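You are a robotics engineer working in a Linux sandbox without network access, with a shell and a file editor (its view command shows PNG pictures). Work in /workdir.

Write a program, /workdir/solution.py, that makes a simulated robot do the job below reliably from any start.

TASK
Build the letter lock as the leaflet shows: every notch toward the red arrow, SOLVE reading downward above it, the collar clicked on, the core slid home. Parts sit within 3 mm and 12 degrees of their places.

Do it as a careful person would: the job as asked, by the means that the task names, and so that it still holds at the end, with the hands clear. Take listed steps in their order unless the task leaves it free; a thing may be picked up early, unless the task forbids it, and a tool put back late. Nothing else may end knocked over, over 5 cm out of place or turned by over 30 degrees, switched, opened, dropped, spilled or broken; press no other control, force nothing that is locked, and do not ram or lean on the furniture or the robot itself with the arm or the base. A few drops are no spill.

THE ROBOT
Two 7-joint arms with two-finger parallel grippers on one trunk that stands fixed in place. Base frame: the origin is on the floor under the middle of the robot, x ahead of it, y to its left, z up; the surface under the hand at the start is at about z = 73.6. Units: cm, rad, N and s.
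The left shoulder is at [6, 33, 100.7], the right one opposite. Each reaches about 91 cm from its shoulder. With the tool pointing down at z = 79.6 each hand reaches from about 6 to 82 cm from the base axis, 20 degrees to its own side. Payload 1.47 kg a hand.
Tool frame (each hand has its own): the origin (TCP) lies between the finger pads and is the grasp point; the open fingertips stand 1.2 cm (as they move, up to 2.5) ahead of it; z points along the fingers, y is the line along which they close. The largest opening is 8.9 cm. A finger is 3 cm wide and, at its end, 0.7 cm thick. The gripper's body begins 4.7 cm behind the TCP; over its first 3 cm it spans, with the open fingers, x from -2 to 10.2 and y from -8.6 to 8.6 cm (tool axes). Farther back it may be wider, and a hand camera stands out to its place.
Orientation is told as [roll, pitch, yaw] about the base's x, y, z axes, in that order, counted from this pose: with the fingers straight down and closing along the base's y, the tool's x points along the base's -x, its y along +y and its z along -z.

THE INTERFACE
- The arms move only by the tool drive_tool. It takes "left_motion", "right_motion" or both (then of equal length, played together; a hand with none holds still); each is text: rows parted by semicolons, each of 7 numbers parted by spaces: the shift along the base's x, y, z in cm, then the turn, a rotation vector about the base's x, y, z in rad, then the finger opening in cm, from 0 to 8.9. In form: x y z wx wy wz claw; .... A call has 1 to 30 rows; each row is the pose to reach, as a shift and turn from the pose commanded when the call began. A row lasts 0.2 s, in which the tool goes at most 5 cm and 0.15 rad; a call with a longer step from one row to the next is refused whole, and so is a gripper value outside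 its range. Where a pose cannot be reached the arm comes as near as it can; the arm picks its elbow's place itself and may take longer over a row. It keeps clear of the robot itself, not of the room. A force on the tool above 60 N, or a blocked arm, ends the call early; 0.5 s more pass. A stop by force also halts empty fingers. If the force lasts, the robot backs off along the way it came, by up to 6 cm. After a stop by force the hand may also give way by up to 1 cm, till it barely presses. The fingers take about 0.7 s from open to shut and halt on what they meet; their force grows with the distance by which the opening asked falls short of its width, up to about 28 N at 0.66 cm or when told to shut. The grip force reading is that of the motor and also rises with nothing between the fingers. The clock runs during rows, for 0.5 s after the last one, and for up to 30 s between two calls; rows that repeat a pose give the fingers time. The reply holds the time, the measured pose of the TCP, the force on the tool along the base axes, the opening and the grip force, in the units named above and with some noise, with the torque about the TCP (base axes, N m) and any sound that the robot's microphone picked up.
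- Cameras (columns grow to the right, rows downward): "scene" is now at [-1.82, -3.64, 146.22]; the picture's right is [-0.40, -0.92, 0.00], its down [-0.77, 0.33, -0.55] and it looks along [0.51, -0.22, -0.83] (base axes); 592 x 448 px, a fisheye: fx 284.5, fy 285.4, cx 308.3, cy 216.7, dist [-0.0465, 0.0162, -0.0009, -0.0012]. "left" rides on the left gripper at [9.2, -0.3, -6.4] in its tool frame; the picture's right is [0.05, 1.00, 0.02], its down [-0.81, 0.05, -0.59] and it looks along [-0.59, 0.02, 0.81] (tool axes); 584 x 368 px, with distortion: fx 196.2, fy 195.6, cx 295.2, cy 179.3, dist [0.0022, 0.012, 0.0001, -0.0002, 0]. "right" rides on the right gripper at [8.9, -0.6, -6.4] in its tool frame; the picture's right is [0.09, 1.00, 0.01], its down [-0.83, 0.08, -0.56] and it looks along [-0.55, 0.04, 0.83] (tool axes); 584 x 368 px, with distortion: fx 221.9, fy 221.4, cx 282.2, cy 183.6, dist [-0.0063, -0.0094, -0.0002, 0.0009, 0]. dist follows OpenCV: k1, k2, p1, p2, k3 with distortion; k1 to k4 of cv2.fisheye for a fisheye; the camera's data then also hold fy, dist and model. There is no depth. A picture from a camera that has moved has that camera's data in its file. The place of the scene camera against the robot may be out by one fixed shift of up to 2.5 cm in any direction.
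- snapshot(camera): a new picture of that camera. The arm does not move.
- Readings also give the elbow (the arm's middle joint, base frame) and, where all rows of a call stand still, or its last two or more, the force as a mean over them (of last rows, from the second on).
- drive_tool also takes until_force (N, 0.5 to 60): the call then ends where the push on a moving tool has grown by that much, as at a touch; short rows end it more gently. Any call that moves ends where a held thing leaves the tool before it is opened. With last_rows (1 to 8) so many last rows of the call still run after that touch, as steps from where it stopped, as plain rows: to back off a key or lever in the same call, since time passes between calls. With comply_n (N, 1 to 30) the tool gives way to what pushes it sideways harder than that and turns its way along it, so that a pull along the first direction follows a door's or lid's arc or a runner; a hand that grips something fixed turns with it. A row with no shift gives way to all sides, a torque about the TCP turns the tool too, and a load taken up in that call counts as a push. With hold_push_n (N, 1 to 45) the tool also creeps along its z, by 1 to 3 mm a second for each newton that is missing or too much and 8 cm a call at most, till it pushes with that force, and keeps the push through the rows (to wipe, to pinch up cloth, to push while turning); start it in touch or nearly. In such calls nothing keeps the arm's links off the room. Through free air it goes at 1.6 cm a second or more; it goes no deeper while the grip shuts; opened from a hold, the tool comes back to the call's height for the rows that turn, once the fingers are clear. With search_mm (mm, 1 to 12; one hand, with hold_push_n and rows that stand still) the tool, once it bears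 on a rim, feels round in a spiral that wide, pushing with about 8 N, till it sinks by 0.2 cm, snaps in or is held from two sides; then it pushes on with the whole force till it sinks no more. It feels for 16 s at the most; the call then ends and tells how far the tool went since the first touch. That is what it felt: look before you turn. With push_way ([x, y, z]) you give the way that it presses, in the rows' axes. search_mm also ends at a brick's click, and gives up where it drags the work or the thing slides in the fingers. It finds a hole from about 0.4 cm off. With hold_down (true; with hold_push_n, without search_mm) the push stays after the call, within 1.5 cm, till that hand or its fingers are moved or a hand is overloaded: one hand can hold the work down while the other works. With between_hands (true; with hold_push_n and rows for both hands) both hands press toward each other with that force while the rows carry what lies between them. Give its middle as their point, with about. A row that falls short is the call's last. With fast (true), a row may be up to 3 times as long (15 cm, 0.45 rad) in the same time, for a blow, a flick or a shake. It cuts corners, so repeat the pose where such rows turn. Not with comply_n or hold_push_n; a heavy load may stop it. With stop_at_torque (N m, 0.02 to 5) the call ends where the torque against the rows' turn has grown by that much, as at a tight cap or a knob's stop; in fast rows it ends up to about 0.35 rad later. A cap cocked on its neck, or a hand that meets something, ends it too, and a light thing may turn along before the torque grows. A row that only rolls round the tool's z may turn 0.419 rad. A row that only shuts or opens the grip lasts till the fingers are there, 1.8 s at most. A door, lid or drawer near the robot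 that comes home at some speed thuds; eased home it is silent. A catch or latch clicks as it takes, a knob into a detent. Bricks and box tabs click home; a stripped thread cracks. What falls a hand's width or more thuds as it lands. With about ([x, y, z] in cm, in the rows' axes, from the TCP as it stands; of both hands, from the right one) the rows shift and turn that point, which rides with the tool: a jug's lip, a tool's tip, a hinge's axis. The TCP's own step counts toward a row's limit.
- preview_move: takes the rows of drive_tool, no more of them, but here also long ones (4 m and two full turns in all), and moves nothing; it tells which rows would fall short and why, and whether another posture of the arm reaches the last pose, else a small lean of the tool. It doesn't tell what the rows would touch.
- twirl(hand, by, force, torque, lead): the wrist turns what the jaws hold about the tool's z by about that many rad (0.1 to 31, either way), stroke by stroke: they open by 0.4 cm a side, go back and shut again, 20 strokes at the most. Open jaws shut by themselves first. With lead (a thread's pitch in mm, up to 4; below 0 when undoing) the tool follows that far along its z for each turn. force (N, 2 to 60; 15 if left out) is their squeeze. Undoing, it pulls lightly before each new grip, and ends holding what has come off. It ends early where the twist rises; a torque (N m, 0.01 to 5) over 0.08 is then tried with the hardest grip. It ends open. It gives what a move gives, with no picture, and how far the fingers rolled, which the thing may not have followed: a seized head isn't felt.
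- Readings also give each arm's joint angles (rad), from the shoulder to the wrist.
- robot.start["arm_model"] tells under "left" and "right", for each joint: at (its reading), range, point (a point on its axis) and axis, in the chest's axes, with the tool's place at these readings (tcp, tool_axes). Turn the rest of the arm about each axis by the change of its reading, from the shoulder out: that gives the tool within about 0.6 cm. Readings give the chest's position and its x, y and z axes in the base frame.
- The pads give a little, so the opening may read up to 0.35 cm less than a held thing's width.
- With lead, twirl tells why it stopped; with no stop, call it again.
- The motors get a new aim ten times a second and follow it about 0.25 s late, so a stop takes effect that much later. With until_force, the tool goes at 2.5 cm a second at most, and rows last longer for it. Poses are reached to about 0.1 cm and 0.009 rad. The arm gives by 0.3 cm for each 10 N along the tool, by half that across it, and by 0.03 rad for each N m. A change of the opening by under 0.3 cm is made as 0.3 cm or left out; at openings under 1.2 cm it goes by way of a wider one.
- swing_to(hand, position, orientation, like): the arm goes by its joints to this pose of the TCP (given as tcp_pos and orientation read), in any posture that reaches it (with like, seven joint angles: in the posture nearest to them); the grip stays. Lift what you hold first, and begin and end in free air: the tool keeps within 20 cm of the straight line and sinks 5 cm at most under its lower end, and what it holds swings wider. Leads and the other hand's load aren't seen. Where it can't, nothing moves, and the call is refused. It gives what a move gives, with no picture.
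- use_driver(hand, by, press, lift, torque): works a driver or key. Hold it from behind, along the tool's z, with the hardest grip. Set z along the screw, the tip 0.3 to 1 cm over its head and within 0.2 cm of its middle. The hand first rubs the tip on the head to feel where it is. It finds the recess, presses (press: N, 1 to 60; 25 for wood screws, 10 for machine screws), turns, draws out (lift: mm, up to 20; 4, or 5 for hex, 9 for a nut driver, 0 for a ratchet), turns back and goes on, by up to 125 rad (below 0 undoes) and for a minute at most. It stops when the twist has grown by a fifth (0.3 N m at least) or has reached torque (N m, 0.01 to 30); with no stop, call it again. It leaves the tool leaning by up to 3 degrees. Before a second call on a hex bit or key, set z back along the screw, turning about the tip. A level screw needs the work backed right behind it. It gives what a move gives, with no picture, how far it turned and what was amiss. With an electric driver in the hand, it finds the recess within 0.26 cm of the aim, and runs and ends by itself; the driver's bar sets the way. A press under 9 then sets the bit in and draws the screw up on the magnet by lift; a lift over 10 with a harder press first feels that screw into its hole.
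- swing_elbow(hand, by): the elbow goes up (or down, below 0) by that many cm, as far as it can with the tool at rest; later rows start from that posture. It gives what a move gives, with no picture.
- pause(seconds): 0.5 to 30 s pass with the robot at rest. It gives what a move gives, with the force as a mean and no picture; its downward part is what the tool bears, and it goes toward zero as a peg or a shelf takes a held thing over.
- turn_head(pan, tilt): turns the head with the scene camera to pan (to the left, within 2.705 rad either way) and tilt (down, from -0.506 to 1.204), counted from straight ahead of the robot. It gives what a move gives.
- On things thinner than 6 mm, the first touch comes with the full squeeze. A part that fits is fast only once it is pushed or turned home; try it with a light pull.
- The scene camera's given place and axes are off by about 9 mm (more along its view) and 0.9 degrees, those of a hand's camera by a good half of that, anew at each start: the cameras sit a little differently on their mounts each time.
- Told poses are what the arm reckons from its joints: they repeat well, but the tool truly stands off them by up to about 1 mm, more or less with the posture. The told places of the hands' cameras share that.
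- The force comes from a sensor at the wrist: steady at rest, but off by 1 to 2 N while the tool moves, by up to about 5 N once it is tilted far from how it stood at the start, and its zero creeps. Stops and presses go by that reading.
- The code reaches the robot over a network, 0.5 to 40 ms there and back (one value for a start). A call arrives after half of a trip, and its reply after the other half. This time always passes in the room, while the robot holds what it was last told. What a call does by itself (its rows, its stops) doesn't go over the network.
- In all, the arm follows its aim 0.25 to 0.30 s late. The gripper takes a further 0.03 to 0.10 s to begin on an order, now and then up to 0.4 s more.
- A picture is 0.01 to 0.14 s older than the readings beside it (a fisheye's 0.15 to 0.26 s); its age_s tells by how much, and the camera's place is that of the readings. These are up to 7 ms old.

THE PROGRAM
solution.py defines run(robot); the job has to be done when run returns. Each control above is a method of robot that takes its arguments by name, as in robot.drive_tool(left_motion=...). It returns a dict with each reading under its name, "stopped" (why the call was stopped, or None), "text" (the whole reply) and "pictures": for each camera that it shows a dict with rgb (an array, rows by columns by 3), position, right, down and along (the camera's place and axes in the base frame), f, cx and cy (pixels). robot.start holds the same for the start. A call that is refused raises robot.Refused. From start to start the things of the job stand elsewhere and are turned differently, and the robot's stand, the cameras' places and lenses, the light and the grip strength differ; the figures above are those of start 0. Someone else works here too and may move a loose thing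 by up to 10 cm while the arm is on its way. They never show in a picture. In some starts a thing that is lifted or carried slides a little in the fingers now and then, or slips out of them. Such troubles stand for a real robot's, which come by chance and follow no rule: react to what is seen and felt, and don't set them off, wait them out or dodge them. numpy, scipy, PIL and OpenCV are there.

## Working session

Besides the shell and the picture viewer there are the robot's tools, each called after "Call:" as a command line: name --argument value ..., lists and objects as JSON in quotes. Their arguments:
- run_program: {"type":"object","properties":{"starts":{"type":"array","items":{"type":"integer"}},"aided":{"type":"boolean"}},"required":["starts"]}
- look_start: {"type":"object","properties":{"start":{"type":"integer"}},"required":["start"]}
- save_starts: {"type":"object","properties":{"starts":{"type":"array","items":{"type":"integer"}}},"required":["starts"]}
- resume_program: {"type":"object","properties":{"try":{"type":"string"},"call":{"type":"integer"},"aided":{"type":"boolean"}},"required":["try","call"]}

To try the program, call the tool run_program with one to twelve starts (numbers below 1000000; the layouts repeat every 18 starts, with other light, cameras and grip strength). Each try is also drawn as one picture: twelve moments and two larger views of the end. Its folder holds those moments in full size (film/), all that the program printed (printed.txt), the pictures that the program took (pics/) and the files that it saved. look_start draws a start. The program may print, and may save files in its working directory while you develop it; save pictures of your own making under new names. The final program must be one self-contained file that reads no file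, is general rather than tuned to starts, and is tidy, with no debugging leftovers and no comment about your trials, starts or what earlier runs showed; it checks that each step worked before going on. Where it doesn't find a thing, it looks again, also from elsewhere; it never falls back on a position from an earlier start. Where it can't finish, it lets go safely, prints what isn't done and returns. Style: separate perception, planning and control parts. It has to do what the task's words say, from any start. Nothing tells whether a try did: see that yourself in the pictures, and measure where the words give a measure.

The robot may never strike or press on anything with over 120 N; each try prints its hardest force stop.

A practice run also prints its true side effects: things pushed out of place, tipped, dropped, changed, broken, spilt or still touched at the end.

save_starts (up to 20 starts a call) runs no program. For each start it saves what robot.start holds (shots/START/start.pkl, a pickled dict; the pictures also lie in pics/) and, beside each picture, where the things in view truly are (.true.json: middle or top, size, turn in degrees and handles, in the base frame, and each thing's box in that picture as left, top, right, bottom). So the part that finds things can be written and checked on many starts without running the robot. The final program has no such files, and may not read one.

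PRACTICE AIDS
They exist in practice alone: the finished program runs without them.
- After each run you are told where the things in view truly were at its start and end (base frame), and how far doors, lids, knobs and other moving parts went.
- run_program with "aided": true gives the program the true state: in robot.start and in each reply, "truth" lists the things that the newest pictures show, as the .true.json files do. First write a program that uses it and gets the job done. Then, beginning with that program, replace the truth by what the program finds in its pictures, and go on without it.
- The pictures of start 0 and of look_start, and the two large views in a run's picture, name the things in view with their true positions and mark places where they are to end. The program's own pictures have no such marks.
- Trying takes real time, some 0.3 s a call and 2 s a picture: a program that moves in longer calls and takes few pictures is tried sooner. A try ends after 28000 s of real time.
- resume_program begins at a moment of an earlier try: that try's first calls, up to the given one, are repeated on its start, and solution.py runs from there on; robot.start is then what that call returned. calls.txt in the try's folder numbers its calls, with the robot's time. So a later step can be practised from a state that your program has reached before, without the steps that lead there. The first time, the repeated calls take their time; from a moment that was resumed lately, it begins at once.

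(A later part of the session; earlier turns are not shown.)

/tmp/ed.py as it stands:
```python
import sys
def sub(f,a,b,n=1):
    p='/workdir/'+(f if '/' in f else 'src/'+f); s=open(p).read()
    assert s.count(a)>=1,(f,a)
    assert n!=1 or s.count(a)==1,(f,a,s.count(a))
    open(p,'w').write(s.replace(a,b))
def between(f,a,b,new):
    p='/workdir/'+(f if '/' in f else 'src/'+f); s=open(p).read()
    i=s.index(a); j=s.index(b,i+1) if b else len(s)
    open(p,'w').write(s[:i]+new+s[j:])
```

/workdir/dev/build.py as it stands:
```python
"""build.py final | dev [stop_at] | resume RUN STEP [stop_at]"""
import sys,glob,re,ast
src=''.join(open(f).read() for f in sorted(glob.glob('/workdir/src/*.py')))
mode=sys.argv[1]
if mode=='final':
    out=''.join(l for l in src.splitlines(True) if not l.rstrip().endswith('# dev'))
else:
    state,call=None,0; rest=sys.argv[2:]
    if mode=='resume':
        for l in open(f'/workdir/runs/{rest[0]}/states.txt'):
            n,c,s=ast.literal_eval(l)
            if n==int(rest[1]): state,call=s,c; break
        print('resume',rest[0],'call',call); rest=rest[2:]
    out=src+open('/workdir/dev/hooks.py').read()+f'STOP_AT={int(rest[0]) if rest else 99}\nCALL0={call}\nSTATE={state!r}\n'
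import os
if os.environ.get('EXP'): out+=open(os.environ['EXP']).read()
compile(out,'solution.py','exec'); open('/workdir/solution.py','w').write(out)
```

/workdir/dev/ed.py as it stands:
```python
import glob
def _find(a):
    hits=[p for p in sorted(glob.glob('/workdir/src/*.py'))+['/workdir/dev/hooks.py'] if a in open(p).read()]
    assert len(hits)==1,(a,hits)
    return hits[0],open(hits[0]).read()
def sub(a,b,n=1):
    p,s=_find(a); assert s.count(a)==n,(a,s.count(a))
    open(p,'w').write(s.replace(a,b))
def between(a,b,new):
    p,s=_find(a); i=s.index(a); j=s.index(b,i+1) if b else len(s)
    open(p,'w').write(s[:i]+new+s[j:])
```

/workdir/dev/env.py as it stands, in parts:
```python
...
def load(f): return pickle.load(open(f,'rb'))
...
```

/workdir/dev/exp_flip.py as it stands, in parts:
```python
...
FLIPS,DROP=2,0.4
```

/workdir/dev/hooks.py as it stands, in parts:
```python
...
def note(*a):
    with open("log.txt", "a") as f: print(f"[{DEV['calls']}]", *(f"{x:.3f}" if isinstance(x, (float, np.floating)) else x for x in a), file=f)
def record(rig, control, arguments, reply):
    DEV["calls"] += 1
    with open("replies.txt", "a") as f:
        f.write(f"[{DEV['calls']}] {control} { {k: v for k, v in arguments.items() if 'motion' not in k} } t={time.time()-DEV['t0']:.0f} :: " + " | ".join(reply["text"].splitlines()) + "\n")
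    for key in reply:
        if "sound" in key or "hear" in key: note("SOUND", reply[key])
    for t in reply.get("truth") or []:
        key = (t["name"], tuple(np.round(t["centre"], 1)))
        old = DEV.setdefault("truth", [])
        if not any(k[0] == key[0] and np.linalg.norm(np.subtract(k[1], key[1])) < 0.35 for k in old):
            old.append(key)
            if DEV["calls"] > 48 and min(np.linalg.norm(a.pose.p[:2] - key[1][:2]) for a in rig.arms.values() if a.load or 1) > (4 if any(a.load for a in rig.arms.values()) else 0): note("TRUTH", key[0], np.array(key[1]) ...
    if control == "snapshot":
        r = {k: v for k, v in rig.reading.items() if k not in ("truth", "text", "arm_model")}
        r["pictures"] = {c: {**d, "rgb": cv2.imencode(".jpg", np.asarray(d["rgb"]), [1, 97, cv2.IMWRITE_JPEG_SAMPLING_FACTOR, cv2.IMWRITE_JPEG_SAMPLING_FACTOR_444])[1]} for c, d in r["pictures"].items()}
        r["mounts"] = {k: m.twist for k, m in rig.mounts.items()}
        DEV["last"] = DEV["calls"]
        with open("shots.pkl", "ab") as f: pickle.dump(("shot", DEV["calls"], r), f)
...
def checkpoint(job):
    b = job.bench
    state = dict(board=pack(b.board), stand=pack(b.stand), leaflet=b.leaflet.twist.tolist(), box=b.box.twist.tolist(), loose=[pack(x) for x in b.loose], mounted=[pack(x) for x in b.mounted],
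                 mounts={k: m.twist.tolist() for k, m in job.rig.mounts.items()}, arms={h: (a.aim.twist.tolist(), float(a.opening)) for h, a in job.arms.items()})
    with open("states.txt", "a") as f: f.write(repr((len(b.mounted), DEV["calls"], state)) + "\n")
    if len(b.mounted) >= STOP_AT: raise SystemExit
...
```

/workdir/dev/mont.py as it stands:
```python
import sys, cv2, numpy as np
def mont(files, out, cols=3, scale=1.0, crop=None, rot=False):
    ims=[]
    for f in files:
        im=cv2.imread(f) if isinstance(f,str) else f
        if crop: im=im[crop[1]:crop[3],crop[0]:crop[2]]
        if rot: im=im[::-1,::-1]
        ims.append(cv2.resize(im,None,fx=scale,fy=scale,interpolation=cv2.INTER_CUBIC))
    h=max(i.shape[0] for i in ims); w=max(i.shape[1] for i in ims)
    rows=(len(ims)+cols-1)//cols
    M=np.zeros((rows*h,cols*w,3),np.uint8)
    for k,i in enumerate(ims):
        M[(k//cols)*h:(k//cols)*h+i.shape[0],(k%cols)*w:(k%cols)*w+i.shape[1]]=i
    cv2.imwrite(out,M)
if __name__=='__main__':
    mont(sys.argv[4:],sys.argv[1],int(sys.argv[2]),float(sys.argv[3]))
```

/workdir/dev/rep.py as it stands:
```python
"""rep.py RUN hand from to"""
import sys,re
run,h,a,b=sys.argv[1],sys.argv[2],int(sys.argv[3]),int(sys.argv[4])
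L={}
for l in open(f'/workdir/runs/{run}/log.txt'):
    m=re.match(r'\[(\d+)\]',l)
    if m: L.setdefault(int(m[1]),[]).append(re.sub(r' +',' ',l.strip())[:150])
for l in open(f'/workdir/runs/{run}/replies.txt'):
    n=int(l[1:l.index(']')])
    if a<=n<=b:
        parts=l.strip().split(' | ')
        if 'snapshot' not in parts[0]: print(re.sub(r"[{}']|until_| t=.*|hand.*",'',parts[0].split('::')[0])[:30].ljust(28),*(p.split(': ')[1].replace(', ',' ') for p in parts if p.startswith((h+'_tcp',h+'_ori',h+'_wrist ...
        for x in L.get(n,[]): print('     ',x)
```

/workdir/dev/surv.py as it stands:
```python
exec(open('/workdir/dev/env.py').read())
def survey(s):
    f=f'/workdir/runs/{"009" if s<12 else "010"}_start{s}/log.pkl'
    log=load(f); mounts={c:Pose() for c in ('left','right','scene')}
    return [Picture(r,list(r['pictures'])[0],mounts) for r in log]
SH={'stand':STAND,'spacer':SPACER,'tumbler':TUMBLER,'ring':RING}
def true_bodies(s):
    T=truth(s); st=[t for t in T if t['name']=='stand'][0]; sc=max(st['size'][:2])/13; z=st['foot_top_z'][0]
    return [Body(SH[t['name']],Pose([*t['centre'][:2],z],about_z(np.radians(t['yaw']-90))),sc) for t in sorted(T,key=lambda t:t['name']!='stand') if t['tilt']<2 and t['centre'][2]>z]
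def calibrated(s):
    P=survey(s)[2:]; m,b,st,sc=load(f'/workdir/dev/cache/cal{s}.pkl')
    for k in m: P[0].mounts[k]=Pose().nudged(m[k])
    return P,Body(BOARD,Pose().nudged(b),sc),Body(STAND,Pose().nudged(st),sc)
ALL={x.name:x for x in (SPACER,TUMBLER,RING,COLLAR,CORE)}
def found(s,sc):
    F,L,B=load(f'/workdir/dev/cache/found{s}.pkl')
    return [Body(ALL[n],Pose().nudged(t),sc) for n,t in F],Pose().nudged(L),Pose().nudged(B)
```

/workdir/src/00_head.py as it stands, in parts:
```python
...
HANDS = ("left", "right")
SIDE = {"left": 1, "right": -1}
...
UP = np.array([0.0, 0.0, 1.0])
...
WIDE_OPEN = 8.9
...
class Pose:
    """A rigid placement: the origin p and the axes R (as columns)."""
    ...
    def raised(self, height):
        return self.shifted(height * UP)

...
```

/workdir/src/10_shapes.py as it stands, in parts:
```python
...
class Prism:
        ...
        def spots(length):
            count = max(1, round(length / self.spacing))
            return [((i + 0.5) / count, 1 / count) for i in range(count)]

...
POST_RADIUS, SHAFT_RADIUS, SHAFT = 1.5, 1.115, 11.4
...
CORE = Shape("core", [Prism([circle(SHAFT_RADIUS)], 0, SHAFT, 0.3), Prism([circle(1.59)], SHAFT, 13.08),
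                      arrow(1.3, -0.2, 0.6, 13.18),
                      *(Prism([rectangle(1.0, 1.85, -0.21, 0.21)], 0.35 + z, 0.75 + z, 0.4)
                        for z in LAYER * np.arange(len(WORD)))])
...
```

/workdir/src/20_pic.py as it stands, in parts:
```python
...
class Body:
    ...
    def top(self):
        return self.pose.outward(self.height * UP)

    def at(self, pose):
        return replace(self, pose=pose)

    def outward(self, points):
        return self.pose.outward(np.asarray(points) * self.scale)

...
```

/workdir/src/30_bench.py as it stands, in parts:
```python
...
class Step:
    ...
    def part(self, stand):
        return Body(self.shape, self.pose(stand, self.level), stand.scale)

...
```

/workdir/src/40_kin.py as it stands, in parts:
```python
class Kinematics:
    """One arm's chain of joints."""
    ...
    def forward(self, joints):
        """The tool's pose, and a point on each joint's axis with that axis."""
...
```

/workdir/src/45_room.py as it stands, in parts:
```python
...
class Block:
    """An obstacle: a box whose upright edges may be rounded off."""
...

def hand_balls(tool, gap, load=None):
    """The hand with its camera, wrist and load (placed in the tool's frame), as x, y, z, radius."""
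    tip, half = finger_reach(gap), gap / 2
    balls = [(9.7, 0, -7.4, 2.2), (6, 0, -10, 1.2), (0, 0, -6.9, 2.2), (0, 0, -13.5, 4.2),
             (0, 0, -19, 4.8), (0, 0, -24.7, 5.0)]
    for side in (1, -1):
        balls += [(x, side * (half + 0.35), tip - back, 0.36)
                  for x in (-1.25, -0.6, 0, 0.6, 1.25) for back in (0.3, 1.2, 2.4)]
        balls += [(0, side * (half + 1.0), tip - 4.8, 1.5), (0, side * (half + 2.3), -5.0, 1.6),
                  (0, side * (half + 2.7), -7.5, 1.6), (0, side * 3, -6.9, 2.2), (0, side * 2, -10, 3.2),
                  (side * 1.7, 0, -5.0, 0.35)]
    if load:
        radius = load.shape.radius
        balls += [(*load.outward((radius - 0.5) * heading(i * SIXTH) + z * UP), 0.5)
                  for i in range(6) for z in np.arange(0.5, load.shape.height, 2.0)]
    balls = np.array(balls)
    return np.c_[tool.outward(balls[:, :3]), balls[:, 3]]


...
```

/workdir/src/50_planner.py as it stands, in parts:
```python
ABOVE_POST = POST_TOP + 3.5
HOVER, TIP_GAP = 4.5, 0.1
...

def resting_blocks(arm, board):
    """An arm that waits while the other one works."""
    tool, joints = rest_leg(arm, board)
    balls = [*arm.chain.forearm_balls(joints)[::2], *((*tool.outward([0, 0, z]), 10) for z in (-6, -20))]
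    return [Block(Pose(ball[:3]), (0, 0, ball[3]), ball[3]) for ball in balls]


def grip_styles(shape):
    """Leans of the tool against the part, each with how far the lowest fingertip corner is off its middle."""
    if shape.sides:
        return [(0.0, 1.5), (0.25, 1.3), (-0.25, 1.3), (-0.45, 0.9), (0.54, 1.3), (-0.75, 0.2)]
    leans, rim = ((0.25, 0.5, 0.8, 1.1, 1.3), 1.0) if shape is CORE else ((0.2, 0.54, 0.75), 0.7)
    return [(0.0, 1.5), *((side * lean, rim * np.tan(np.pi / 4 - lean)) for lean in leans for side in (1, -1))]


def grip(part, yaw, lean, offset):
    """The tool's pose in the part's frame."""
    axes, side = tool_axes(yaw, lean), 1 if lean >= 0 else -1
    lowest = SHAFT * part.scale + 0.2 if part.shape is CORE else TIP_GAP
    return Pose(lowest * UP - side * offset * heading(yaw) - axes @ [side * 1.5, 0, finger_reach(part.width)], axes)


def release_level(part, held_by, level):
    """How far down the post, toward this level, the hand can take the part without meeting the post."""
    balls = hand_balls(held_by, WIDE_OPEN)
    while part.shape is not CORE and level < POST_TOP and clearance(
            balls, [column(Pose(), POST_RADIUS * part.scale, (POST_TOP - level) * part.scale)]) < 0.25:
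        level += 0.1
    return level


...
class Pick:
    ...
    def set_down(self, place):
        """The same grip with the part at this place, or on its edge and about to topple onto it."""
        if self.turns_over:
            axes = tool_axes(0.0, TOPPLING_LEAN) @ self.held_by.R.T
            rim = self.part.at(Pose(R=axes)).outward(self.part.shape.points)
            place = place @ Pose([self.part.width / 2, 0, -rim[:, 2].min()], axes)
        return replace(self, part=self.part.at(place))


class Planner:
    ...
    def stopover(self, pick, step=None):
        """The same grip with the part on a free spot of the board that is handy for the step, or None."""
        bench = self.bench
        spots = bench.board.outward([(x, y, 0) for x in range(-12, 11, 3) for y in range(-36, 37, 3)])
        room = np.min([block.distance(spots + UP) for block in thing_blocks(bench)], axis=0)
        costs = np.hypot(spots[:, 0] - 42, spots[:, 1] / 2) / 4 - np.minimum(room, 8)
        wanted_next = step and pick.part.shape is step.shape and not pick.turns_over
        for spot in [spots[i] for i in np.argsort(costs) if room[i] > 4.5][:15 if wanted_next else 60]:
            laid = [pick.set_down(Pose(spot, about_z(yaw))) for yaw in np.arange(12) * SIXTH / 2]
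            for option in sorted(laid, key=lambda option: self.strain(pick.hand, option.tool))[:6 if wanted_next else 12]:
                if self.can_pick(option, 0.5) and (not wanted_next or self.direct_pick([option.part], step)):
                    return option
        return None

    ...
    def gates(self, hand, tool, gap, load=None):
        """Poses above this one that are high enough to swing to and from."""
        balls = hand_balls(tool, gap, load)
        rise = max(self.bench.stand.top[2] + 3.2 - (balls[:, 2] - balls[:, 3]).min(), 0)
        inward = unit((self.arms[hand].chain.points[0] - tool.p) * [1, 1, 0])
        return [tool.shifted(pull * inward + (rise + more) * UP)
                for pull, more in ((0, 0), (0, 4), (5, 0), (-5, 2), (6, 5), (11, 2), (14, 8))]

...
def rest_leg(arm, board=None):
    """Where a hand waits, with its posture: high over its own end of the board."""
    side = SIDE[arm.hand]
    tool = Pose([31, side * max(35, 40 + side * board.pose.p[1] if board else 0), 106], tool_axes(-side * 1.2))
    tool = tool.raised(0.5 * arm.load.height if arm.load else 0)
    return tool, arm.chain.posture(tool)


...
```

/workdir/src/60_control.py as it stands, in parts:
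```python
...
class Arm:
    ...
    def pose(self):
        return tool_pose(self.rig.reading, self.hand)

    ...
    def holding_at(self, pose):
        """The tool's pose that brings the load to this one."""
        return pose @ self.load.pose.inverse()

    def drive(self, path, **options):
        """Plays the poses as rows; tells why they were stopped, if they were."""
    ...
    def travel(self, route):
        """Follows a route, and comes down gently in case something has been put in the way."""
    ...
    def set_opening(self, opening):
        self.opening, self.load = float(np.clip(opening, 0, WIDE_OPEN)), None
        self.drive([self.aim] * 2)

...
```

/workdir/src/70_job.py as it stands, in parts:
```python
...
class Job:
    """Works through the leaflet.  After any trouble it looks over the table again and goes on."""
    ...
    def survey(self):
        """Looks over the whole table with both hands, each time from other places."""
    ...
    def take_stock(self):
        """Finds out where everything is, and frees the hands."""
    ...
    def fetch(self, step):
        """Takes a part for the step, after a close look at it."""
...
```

```bash
cd /workdir && grep -h REFUSED runs/017*/log.txt | sed 's/  */ /g'; for r in 2:85 2:90 2:91 9:64 9:65; do grep -h "^\[${r#*:}\]" runs/017_start${r%:*}/replies.txt | tr '|' '\n' | grep -i "stopped\|short\|note\|reach\|joint angles\|tcp_pos\|orient" | cut -c1-260 | tr '\n' ' '; echo; done; awk -F'[][]' '$2>=746 && $2<=816' runs/017_start5/log.txt | sed 's/  */ /g' | cut -c1-130; python3 - <<'E'
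import pickle,numpy as np
s=pickle.load(open('/workdir/shots/0/start.pkl','rb')); print(np.array(s['arm_model']['right']['range']).T)
E
```

```text
[57] REFUSED [ 37.911 -12.797 96.133] [-0.8 0.539 -0.001] [ 36.426 -14.248 96.276] [ 2.094 -1.41 0. ] [ 0.819 -0.281 0.033 2.41 -0.585 1.138 -1.204] [ 1.169 0.24 0.011 2.205 -0.948 1.838 2.588]
[84] REFUSED [59.632 -5.062 96.249] [0.347 0.54 0.001] [ 34.11 -19.039 95.484] [-3.142 -1.41 0. ] [ 0.745 0.469 0.007 1.545 -0.599 0.953 -1.735] [ 1.509 0.468 -0.044 1.919 -1.519 1.371 2.375]
[78] REFUSED [ 57.659 -54.434 95.61 ] [ 0.814 0.541 -0.001] [ 49.144 -52.506 94.938] [-2.094 -1.41 -0. ] [-0.552 0.237 -0.03 1.866 0.639 1.033 1.415] [-0.955 0.45 0.018 1.953 1.147 1.716 -2.466]
[57] REFUSED [ 30.392 -22.226 96.661] [-1.622 0.54 -0. ] [38.942 17.71 96.913] [ 3.142 -1.41 0. ] [ 0.738 -0.403 0.005 2.449 -0.365 1.504 -0.672] [ 1.401 0.424 -0.041 1.945 -1.594 1.299 2.356]
 left_tcp_pos: [55.67, -7.12, 94.49]   left_orientation: [-0.243, -0.592, 0.855]   left_joint angles: [0.911, 0.471, -0.065, 1.6, -0.703, 1.004, -1.136]   right_tcp_pos: [31.01, -41.48, 105.98]   right_orientation: [0.002, -0.002, 1.201]   right_joint angles: [-0.34, -0.744, 0.009, 2.398, 0.007, 1.489, 1.606]  
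 left_tcp_pos: [39.68, -15.86, 94.09]   left_orientation: [-1.063, 0.817, 2.135]   left_joint angles: [1.574, 0.483, -0.288, 1.852, -1.26, 1.201, 1.566]   left hand out of reach, approached as far as the arm can: row 9 (row 9: the arm would meet the other arm; short by 0.4 cm and 0.035 rad)   right_tcp_pos: [31.01, -41.48, 105.98]   right_orientation: [0.002, -0.002, 1.201]   right_joint angles: [-0.34, -0.744, 0.009, 2.398, 0.007, 1.489, 1.606]  
 left_tcp_pos: [39.68, -15.85, 94.1]   left_orientation: [-1.063, 0.817, 2.135]   left_joint angles: [1.574, 0.483, -0.288, 1.854, -1.26, 1.201, 1.564]   left hand out of reach, approached as far as the arm can: row 2 (row 2: the arm would meet the other arm; short by 0.5 cm and 0.052 rad)   right_tcp_pos: [31.01, -41.48, 105.98]   right_orientation: [0.002, -0.002, 1.201]   right_joint angles: [-0.34, -0.744, 0.009, 2.398, 0.007, 1.489, 1.606]  
 left_tcp_pos: [31.02, 37.51, 106.03]   left_orientation: [0.002, 0.004, -1.198]   left_joint angles: [-0.209, -0.78, 0.023, 2.417, 0.012, 1.504, 1.751]   right_tcp_pos: [38.91, 17.72, 96.92]   right_orientation: [0.019, 1.408, -3.119]   right_joint angles: [1.011, 0.452, 0.412, 1.95, -1.712, 1.449, 2.342]  
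 left_tcp_pos: [31.02, 37.51, 106.03]   left_orientation: [0.002, 0.004, -1.198]   left_joint angles: [-0.209, -0.78, 0.023, 2.417, 0.012, 1.504, 1.751]   right_tcp_pos: [38.92, 17.71, 96.93]   right_orientation: [0.019, 1.408, -3.119]   right_joint angles: [1.011, 0.452, 0.412, 1.95, -1.712, 1.449, 2.342]   right hand out of reach, approached as far as the arm can: row 1 (row 1: the arm would meet the other arm; short by 1.0 cm and 0.0 rad)  
[746] stand [ 53.445 -18.498] [0.007 0.004] 0.001 0.555
[746] survey 9 of 9 [ 53.445 -18.498 75.292] 0.983
[746] ring L right letter ring [35.239 10.036 75.313] tilt 0.001 grip [ 1.571 -0. ] 1.300
[751] letters [2.1 2.3 1.8 1.7 2. 2. 1.8 1.9 2. 2.1 1.9 2.2]
[751] seen [-0.045 0.043 0.022 0.002 -0.001 1.05 ] 0.710
[751] ring L right letter ring [35.257 9.977 75.335] tilt 0.001 grip [ 1.571 -0. ] 1.300
[757] letters [2.1 2. 2. 1.8 1.8 2.1 2.3 2.2 1.9 1.9 2. 1.9]
[757] seen [-0.017 -0.055 0.017 0.002 0.001 -0.002] 0.723
[757] ring L right letter ring [ 67.793 -34.244 75.327] tilt 0.002 grip [ 1.571 -0. ] 1.300
[763] letters [1.4 1.5 1.2 1.2 1.3 1.4 1.2 1.2 1.3 1.5 1.3 1.4]
[763] seen [-0.161 0.022 -0.008 0.002 0. 0.072] 0.307
[766] gap 0.078 force [-0.1 0.5 0.1] grip 26.900
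[772] letters [3.9 3.9 3.9 3.5 3.8 3.9 3. 3.4 3.6 4. 3.7 3.2]
[772] held [ 0.032 0.072 0.612 0.197 -0.109 -0.005] 0.574
[772] stand [ 53.447 -18.511] [ 0.002 -0.013] -0.002 0.489
[772] tumbler [ 0.026 0.009 0.06 -0. 0. 0.003] 0.593
[772] TROUBLE ring L there is no place to lay the letter ring down
[815] stand [ 53.453 -18.487] [0.006 0.024] 0.001 0.568
[815] survey 8 of 9 [ 53.453 -18.487 75.292] 0.983
[815] TROUBLE ring L there is no place to lay the letter ring down
[[-3.05433 -2.02458 -3.05433 -0.05236 -3.05433 -1.65806 -3.05433]
 [ 3.05433  2.05949  3.05433  3.15905  3.05433  3.10669  3.05433]]
```

```bash
cd /workdir && awk -F'[][]' '$2>=513 && $2<=668' runs/017_start5/log.txt | sed 's/  */ /g' | cut -c1-130; SZ=420 python3 dev/shots.py 017_start5 559w 608w 763w 772w && cp /tmp/a.png /tmp/b.png && SZ=420 python3 dev/shots.py 017_start9 576w 573w 702w 700w && python3 -c "
import cv2,numpy as np
cv2.imwrite('/tmp/a.png',np.vstack([cv2.imread('/tmp/b.png'),cv2.resize(cv2.imread('/tmp/a.png'),(1680,420))]))"
```

```text
[513] TROUBLE-DROP tumbler [56.49 2.972 96.281]
[514] SOUND thud
[514] TROUBLE tumbler 3 the tumbler is not between the fingers
[554] stand [ 53.417 -18.486] [-0.07 0.056] 0.002 0.556
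[554] survey 10 of 10 [ 53.417 -18.486 75.292] 0.983
[554] tumbler 3 right tumbler [56.82 2.655 75.329] tilt 0.001 grip [ 0.524 -0. ] 1.300
[559] seen [ 0.054 -0.046 0.012 -0.001 -0.002 -0.023] 0.254
[559] TROUBLE tumbler 3 the tumbler is no longer where it was
[603] stand [ 53.423 -18.521] [ 0.006 -0.035] -0.003 0.571
[603] survey 10 of 10 [ 53.423 -18.521 75.292] 0.983
[603] tumbler 3 right tumbler [56.788 2.664 75.328] tilt 0.001 grip [-2.618 -0. ] 1.300
[608] seen [-0.195 -0.027 -0.008 0.004 0.001 0.067] 0.251
[608] TROUBLE tumbler 3 the tumbler is no longer where it was
[652] stand [ 53.437 -18.517] [0.013 0.003] -0.001 0.573
[652] survey 10 of 10 [ 53.437 -18.517 75.292] 0.983
[652] tumbler 3 right tumbler [56.787 2.791 75.321] tilt 0.002 grip [-1.571 -0.45 ] 1.300
[657] seen [ 0.146 -0.183 0.019 0.001 -0.001 -0.073] 0.420
[660] gap 0.169 force [-1.2 0.7 -0.3] grip 22.400
[666] held [ 0.096 0.308 0.459 0.138 -0.123 0.007] 0.606
[666] stand [ 53.445 -18.498] [0.009 0.019] 0.002 0.626
```

View /tmp/a.png

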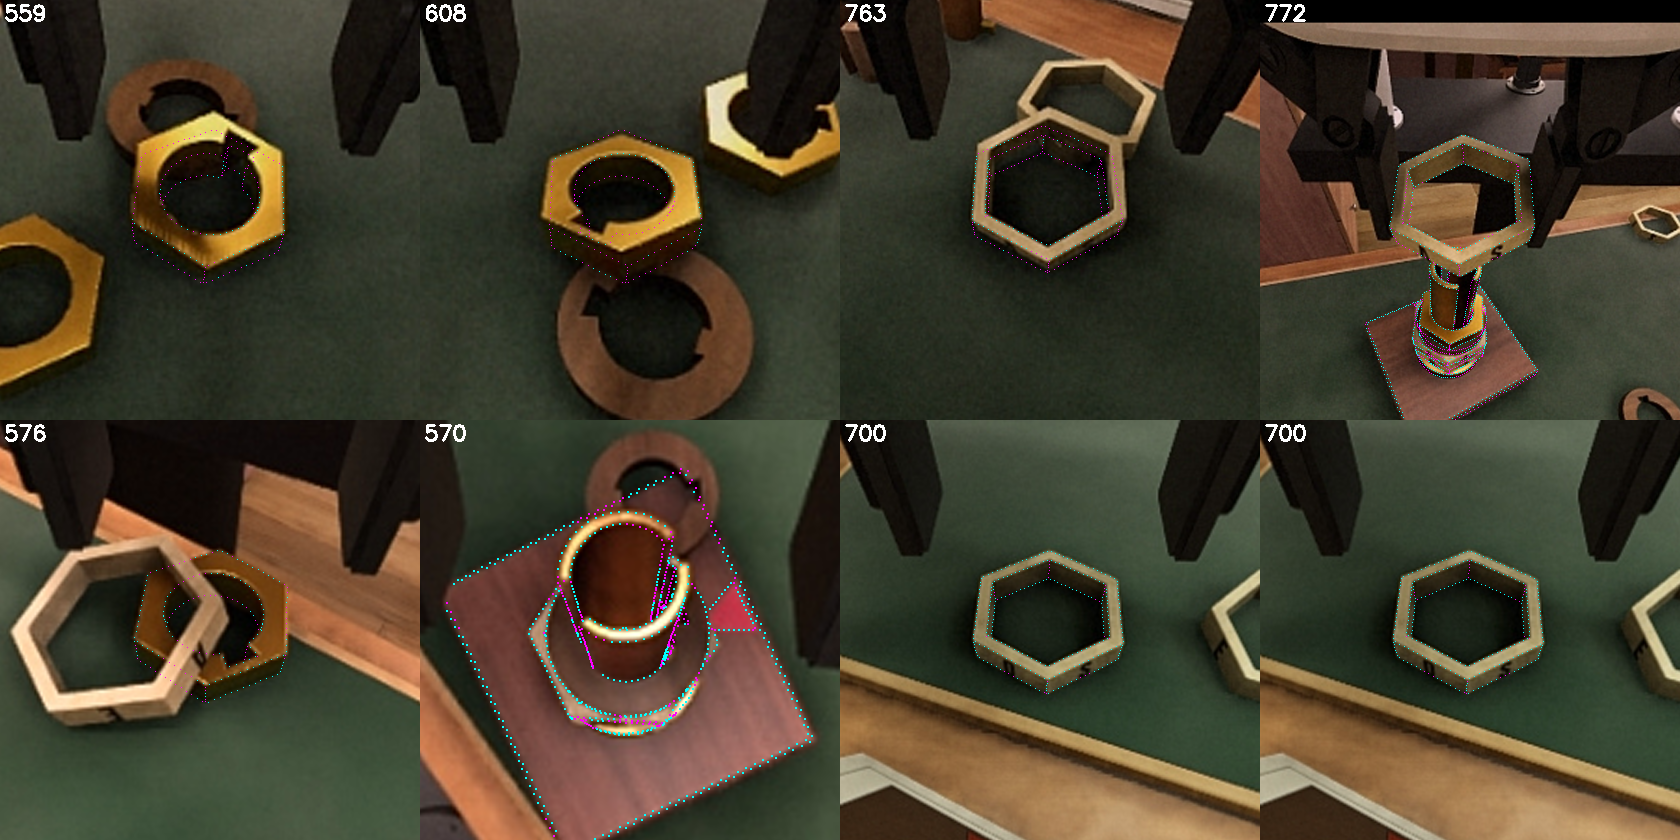

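```bash
cd /workdir; python3 dev/rep.py 015_start8 right 166 174 | cut -c1-130; cat > /tmp/h.py <<'E'
exec(open('/workdir/dev/env.py').read())
for s,ql,qr in ((2,[1.574,0.483,-0.288,1.854,-1.26,1.201,1.564],[-0.34,-0.744,0.009,2.398,0.007,1.489,1.606]),(9,[-0.209,-0.78,0.023,2.417,0.012,1.504,1.751],[1.011,0.452,0.412,1.95,-1.712,1.449,2.342])):
    st=load(f'/workdir/shots/{s}/start.pkl'); L=[]
    for h,q in zip(HANDS,(ql,qr)):
        t,P,_=Kinematics(st,h).forward(np.array(q)); print(h,P[1].round(),P[3].round(),P[5].round(),t.p.round())
        L.append(np.vstack([np.linspace(a,b,10) for a,b in ((P[1],P[3]),(P[3],P[5]),(t.outward([0,0,-24.7]),t.p))]))
    D=np.linalg.norm(L[0][:,None]-L[1],axis=-1); print(D.reshape(3,10,3,10).min((1,3)).round())
E
python3 /tmp/h.py
```

```text
      [166] clarity 0.513 0.000
      [166] seen [-0.028 -0.032 0.033 0.002 0. -0.004] 0.669
[167] drive_tool             [71.23 -46.51 79.59] [0.0 -0.541 0.799] [-0.2 -0.1 0.0] 6.88
[168] drive_tool force: 4.0  [71.19 -46.49 77.36] [0.002 -0.539 0.8] [-0.1 0.1 -0.2] 6.88
[169] drive_tool             [71.18 -46.5 77.36] [0.002 -0.539 0.8] [-0.1 0.3 -0.1] 5.64
      [169] gap 0.024 force [-0.1 0.3 -0.1] grip 16.800
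[170] drive_tool             [71.18 -46.5 77.36] [0.002 -0.539 0.8] [0.0 0.2 -0.2] 5.64
[171] drive_tool force: 12.0 [71.11 -46.45 79.3] [0.002 -0.539 0.8] [-0.1 0.1 -0.4] 5.64
[172] drive_tool             [71.14 -46.52 94.96] [0.0 -0.539 0.798] [0.2 0.6 -0.9] 5.64
[173] swing_to               [63.75 -12.72 95.27] [0.005 -0.532 0.951] [-0.9 1.7 0.0] 4.88 stopped (right han
      [173] TRUTH letter ring [ 76.8 -12. 75.2] -128.000 180
      [173] TROUBLE ring E the letter ring is not between the fingers
[174] swing_to               [30.9 -51.38 106.01] [-0.007 -0.003 1.203] [-0.5 0.5 -0.3] 4.88
left [  6.  33. 101.] [  7.  15. 124.] [ 17. -14. 107.] [ 40. -16.  94.]
right [  6. -33. 101.] [ -9. -28. 126.] [ 24. -39. 131.] [ 31. -41. 106.]
[[46. 46. 61.]
 [23. 31. 31.]
 [17. 31. 25.]]
left [  6.  33. 101.] [-10.  29. 125.] [ 24.  36. 131.] [ 31.  38. 106.]
right [  6. -33. 101.] [ 13. -17. 125.] [ 15.  12. 106.] [39. 18. 97.]
[[52. 23. 18.]
 [50. 31. 32.]
 [58. 30. 21.]]
```

View /workdir/runs/017_start2/film.png

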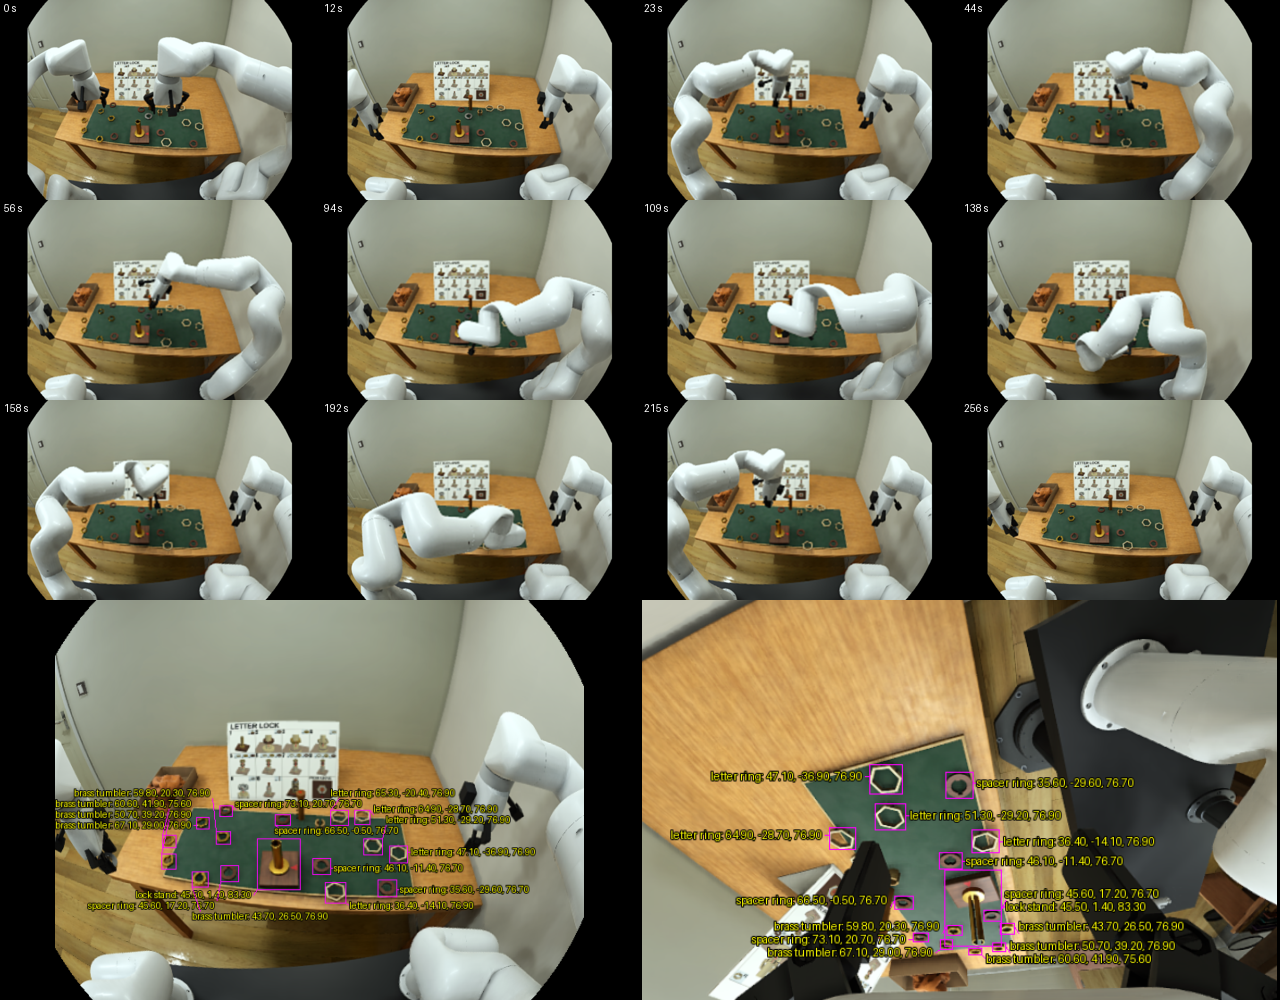

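```bash
cd /workdir && python3 - <<'E'
exec(open('/workdir/dev/ed.py').read())
between('def resting_blocks(','def grip_styles','''def resting_blocks(arm, board):
    """An arm that waits while the other one works, with the berth that the robot gives it."""
    tool, joints = rest_leg(arm, board)
    shoulder, elbow, wrist = arm.chain.forward(joints)[1][1::2]
    balls = [*((point, 14) for point in np.linspace(shoulder - 20 * UP, elbow, 4)),
             *((point, 8) for point in np.linspace(elbow, wrist, 4)), *((tool.outward(-z * UP), 10) for z in (6, 20))]
    return [Block(Pose(point), (0, 0, radius), radius) for point, radius in [*balls, (shoulder, 14)]]


''')
sub('''    balls = hand_balls(held_by, WIDE_OPEN)
''','''    balls = hand_balls(held_by, WIDE_OPEN)
    level += max(-lowest(hand_balls(held_by, part.width)), 0)
''')
sub('''def hand_balls(''','''def lowest(balls):
    return (balls[:, 2] - balls[:, 3]).min()


def hand_balls(''')
sub('''        balls = hand_balls(tool, gap, load)
        rise = max(self.bench.stand.top[2] + 3.2 - (balls[:, 2] - balls[:, 3]).min(), 0)
''','''        rise = max(self.bench.stand.top[2] + 3.2 - lowest(hand_balls(tool, gap, load)), 0)
''')
sub('''    lowest = SHAFT * part.scale + 0.2 if part.shape is CORE else TIP_GAP
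    return Pose(lowest * UP''','''    tip_level = SHAFT * part.scale + 0.2 if part.shape is CORE else TIP_GAP
    return Pose(tip_level * UP''')
sub('''        return replace(self, part=self.part.at(place))
''','''        elif self.part.shape is not CORE:
            place = place.raised(max(-lowest(hand_balls(self.held_by, self.part.width)), 0))
        return replace(self, part=self.part.at(place))
''')
sub('np.hypot(spots[:, 0] - 42, spots[:, 1] / 2)','np.hypot(spots[:, 0] - 44, (spots[:, 1] - 8 * SIDE[pick.hand]) / 2)')
sub('''if k not in ("truth", "text", "arm_model")}''','''if k not in ("text", "arm_model")}''')
E
cat > dev/exp_drop.py <<'E'
# experiment: let go of many parts and survey
def _run(robot):
    job=Job(robot); job.take_stock(); checkpoint(job); RNG=np.random.default_rng()
    for group in ((6,7,8,15),(6,7,8),(8,7,6),(8,6,7,16)):
        for i in group:
            st=job.steps[i]
            try:
                arm=job.fetch(st); job.planner.tried.clear()
                route=job.planner.route(arm.hand,arm.holding_at(st.pose(job.bench.stand,ABOVE_POST)))
                arm.travel(route[:1]); joints=route[1][1]
                Q=np.linspace(arm.joints,joints,int(np.abs(joints-arm.joints).sum()/0.12)+5); path=[arm.chain.forward(q)[0] for q in Q[1:]]
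                k=int(len(path)*RNG.random()**0.6)
                if k: arm.drive(path[:k])
                note("TROUBLE-DROP",arm.load.shape.name,arm.aim.p)
                arm.opening=min(arm.gap+1.0,8.9); arm.load=None; arm.drive(path[k:k+3]+[path[min(k+2,len(path)-1)]]*2)
            except Trouble as e:
                note("TROUBLE exp",e)
                for a in job.arms.values(): a.set_opening(8)
        try: job.survey(); checkpoint(job)
        except Trouble as e: note("TROUBLE exp",e)
E
EXP=dev/exp_drop.py python3 dev/build.py dev && python3 dev/plan_test.py 8 15 && FLIP=1 python3 dev/plan_test.py 2 9
```

```text
8 r0 r0 r5 r0 l-3 r5 r0 r-4 r-3 l-2 r-5 r-2 l-2 l-5(tumbler->[44.  9.]) r0 r-2 r0 r0 14s
15 r0 r0 r5 l0 l0 r5 r0 l0 r0 l0 l0 r0 r0 l0 r0 r0 l-13(core->[45.  9.]) r0 13s
2 l0 l0 l5 r0 l0 r5 r0 l0 r0 l0 l0 r5FLIP-10(letter ring->[ 44. -16.]) r0 l2 l0 r5FLIP-15(letter ring->[ 43. -17.]) r0 l5FLIP15(collar->[48. 31.]) l0 r0 16s
9 l0 l0 r5 l0 l0 r5 r0 l0 r0 l0 l0 r5FLIP-10(letter ring->[ 44. -20.]) r0 l-5 l0 r5FLIP-15(letter ring->[ 43. -21.]) r0 r2(collar->[ 43. -18.]) r5FLIP31(collar->[42. 15.]) l0 r0 22s
```

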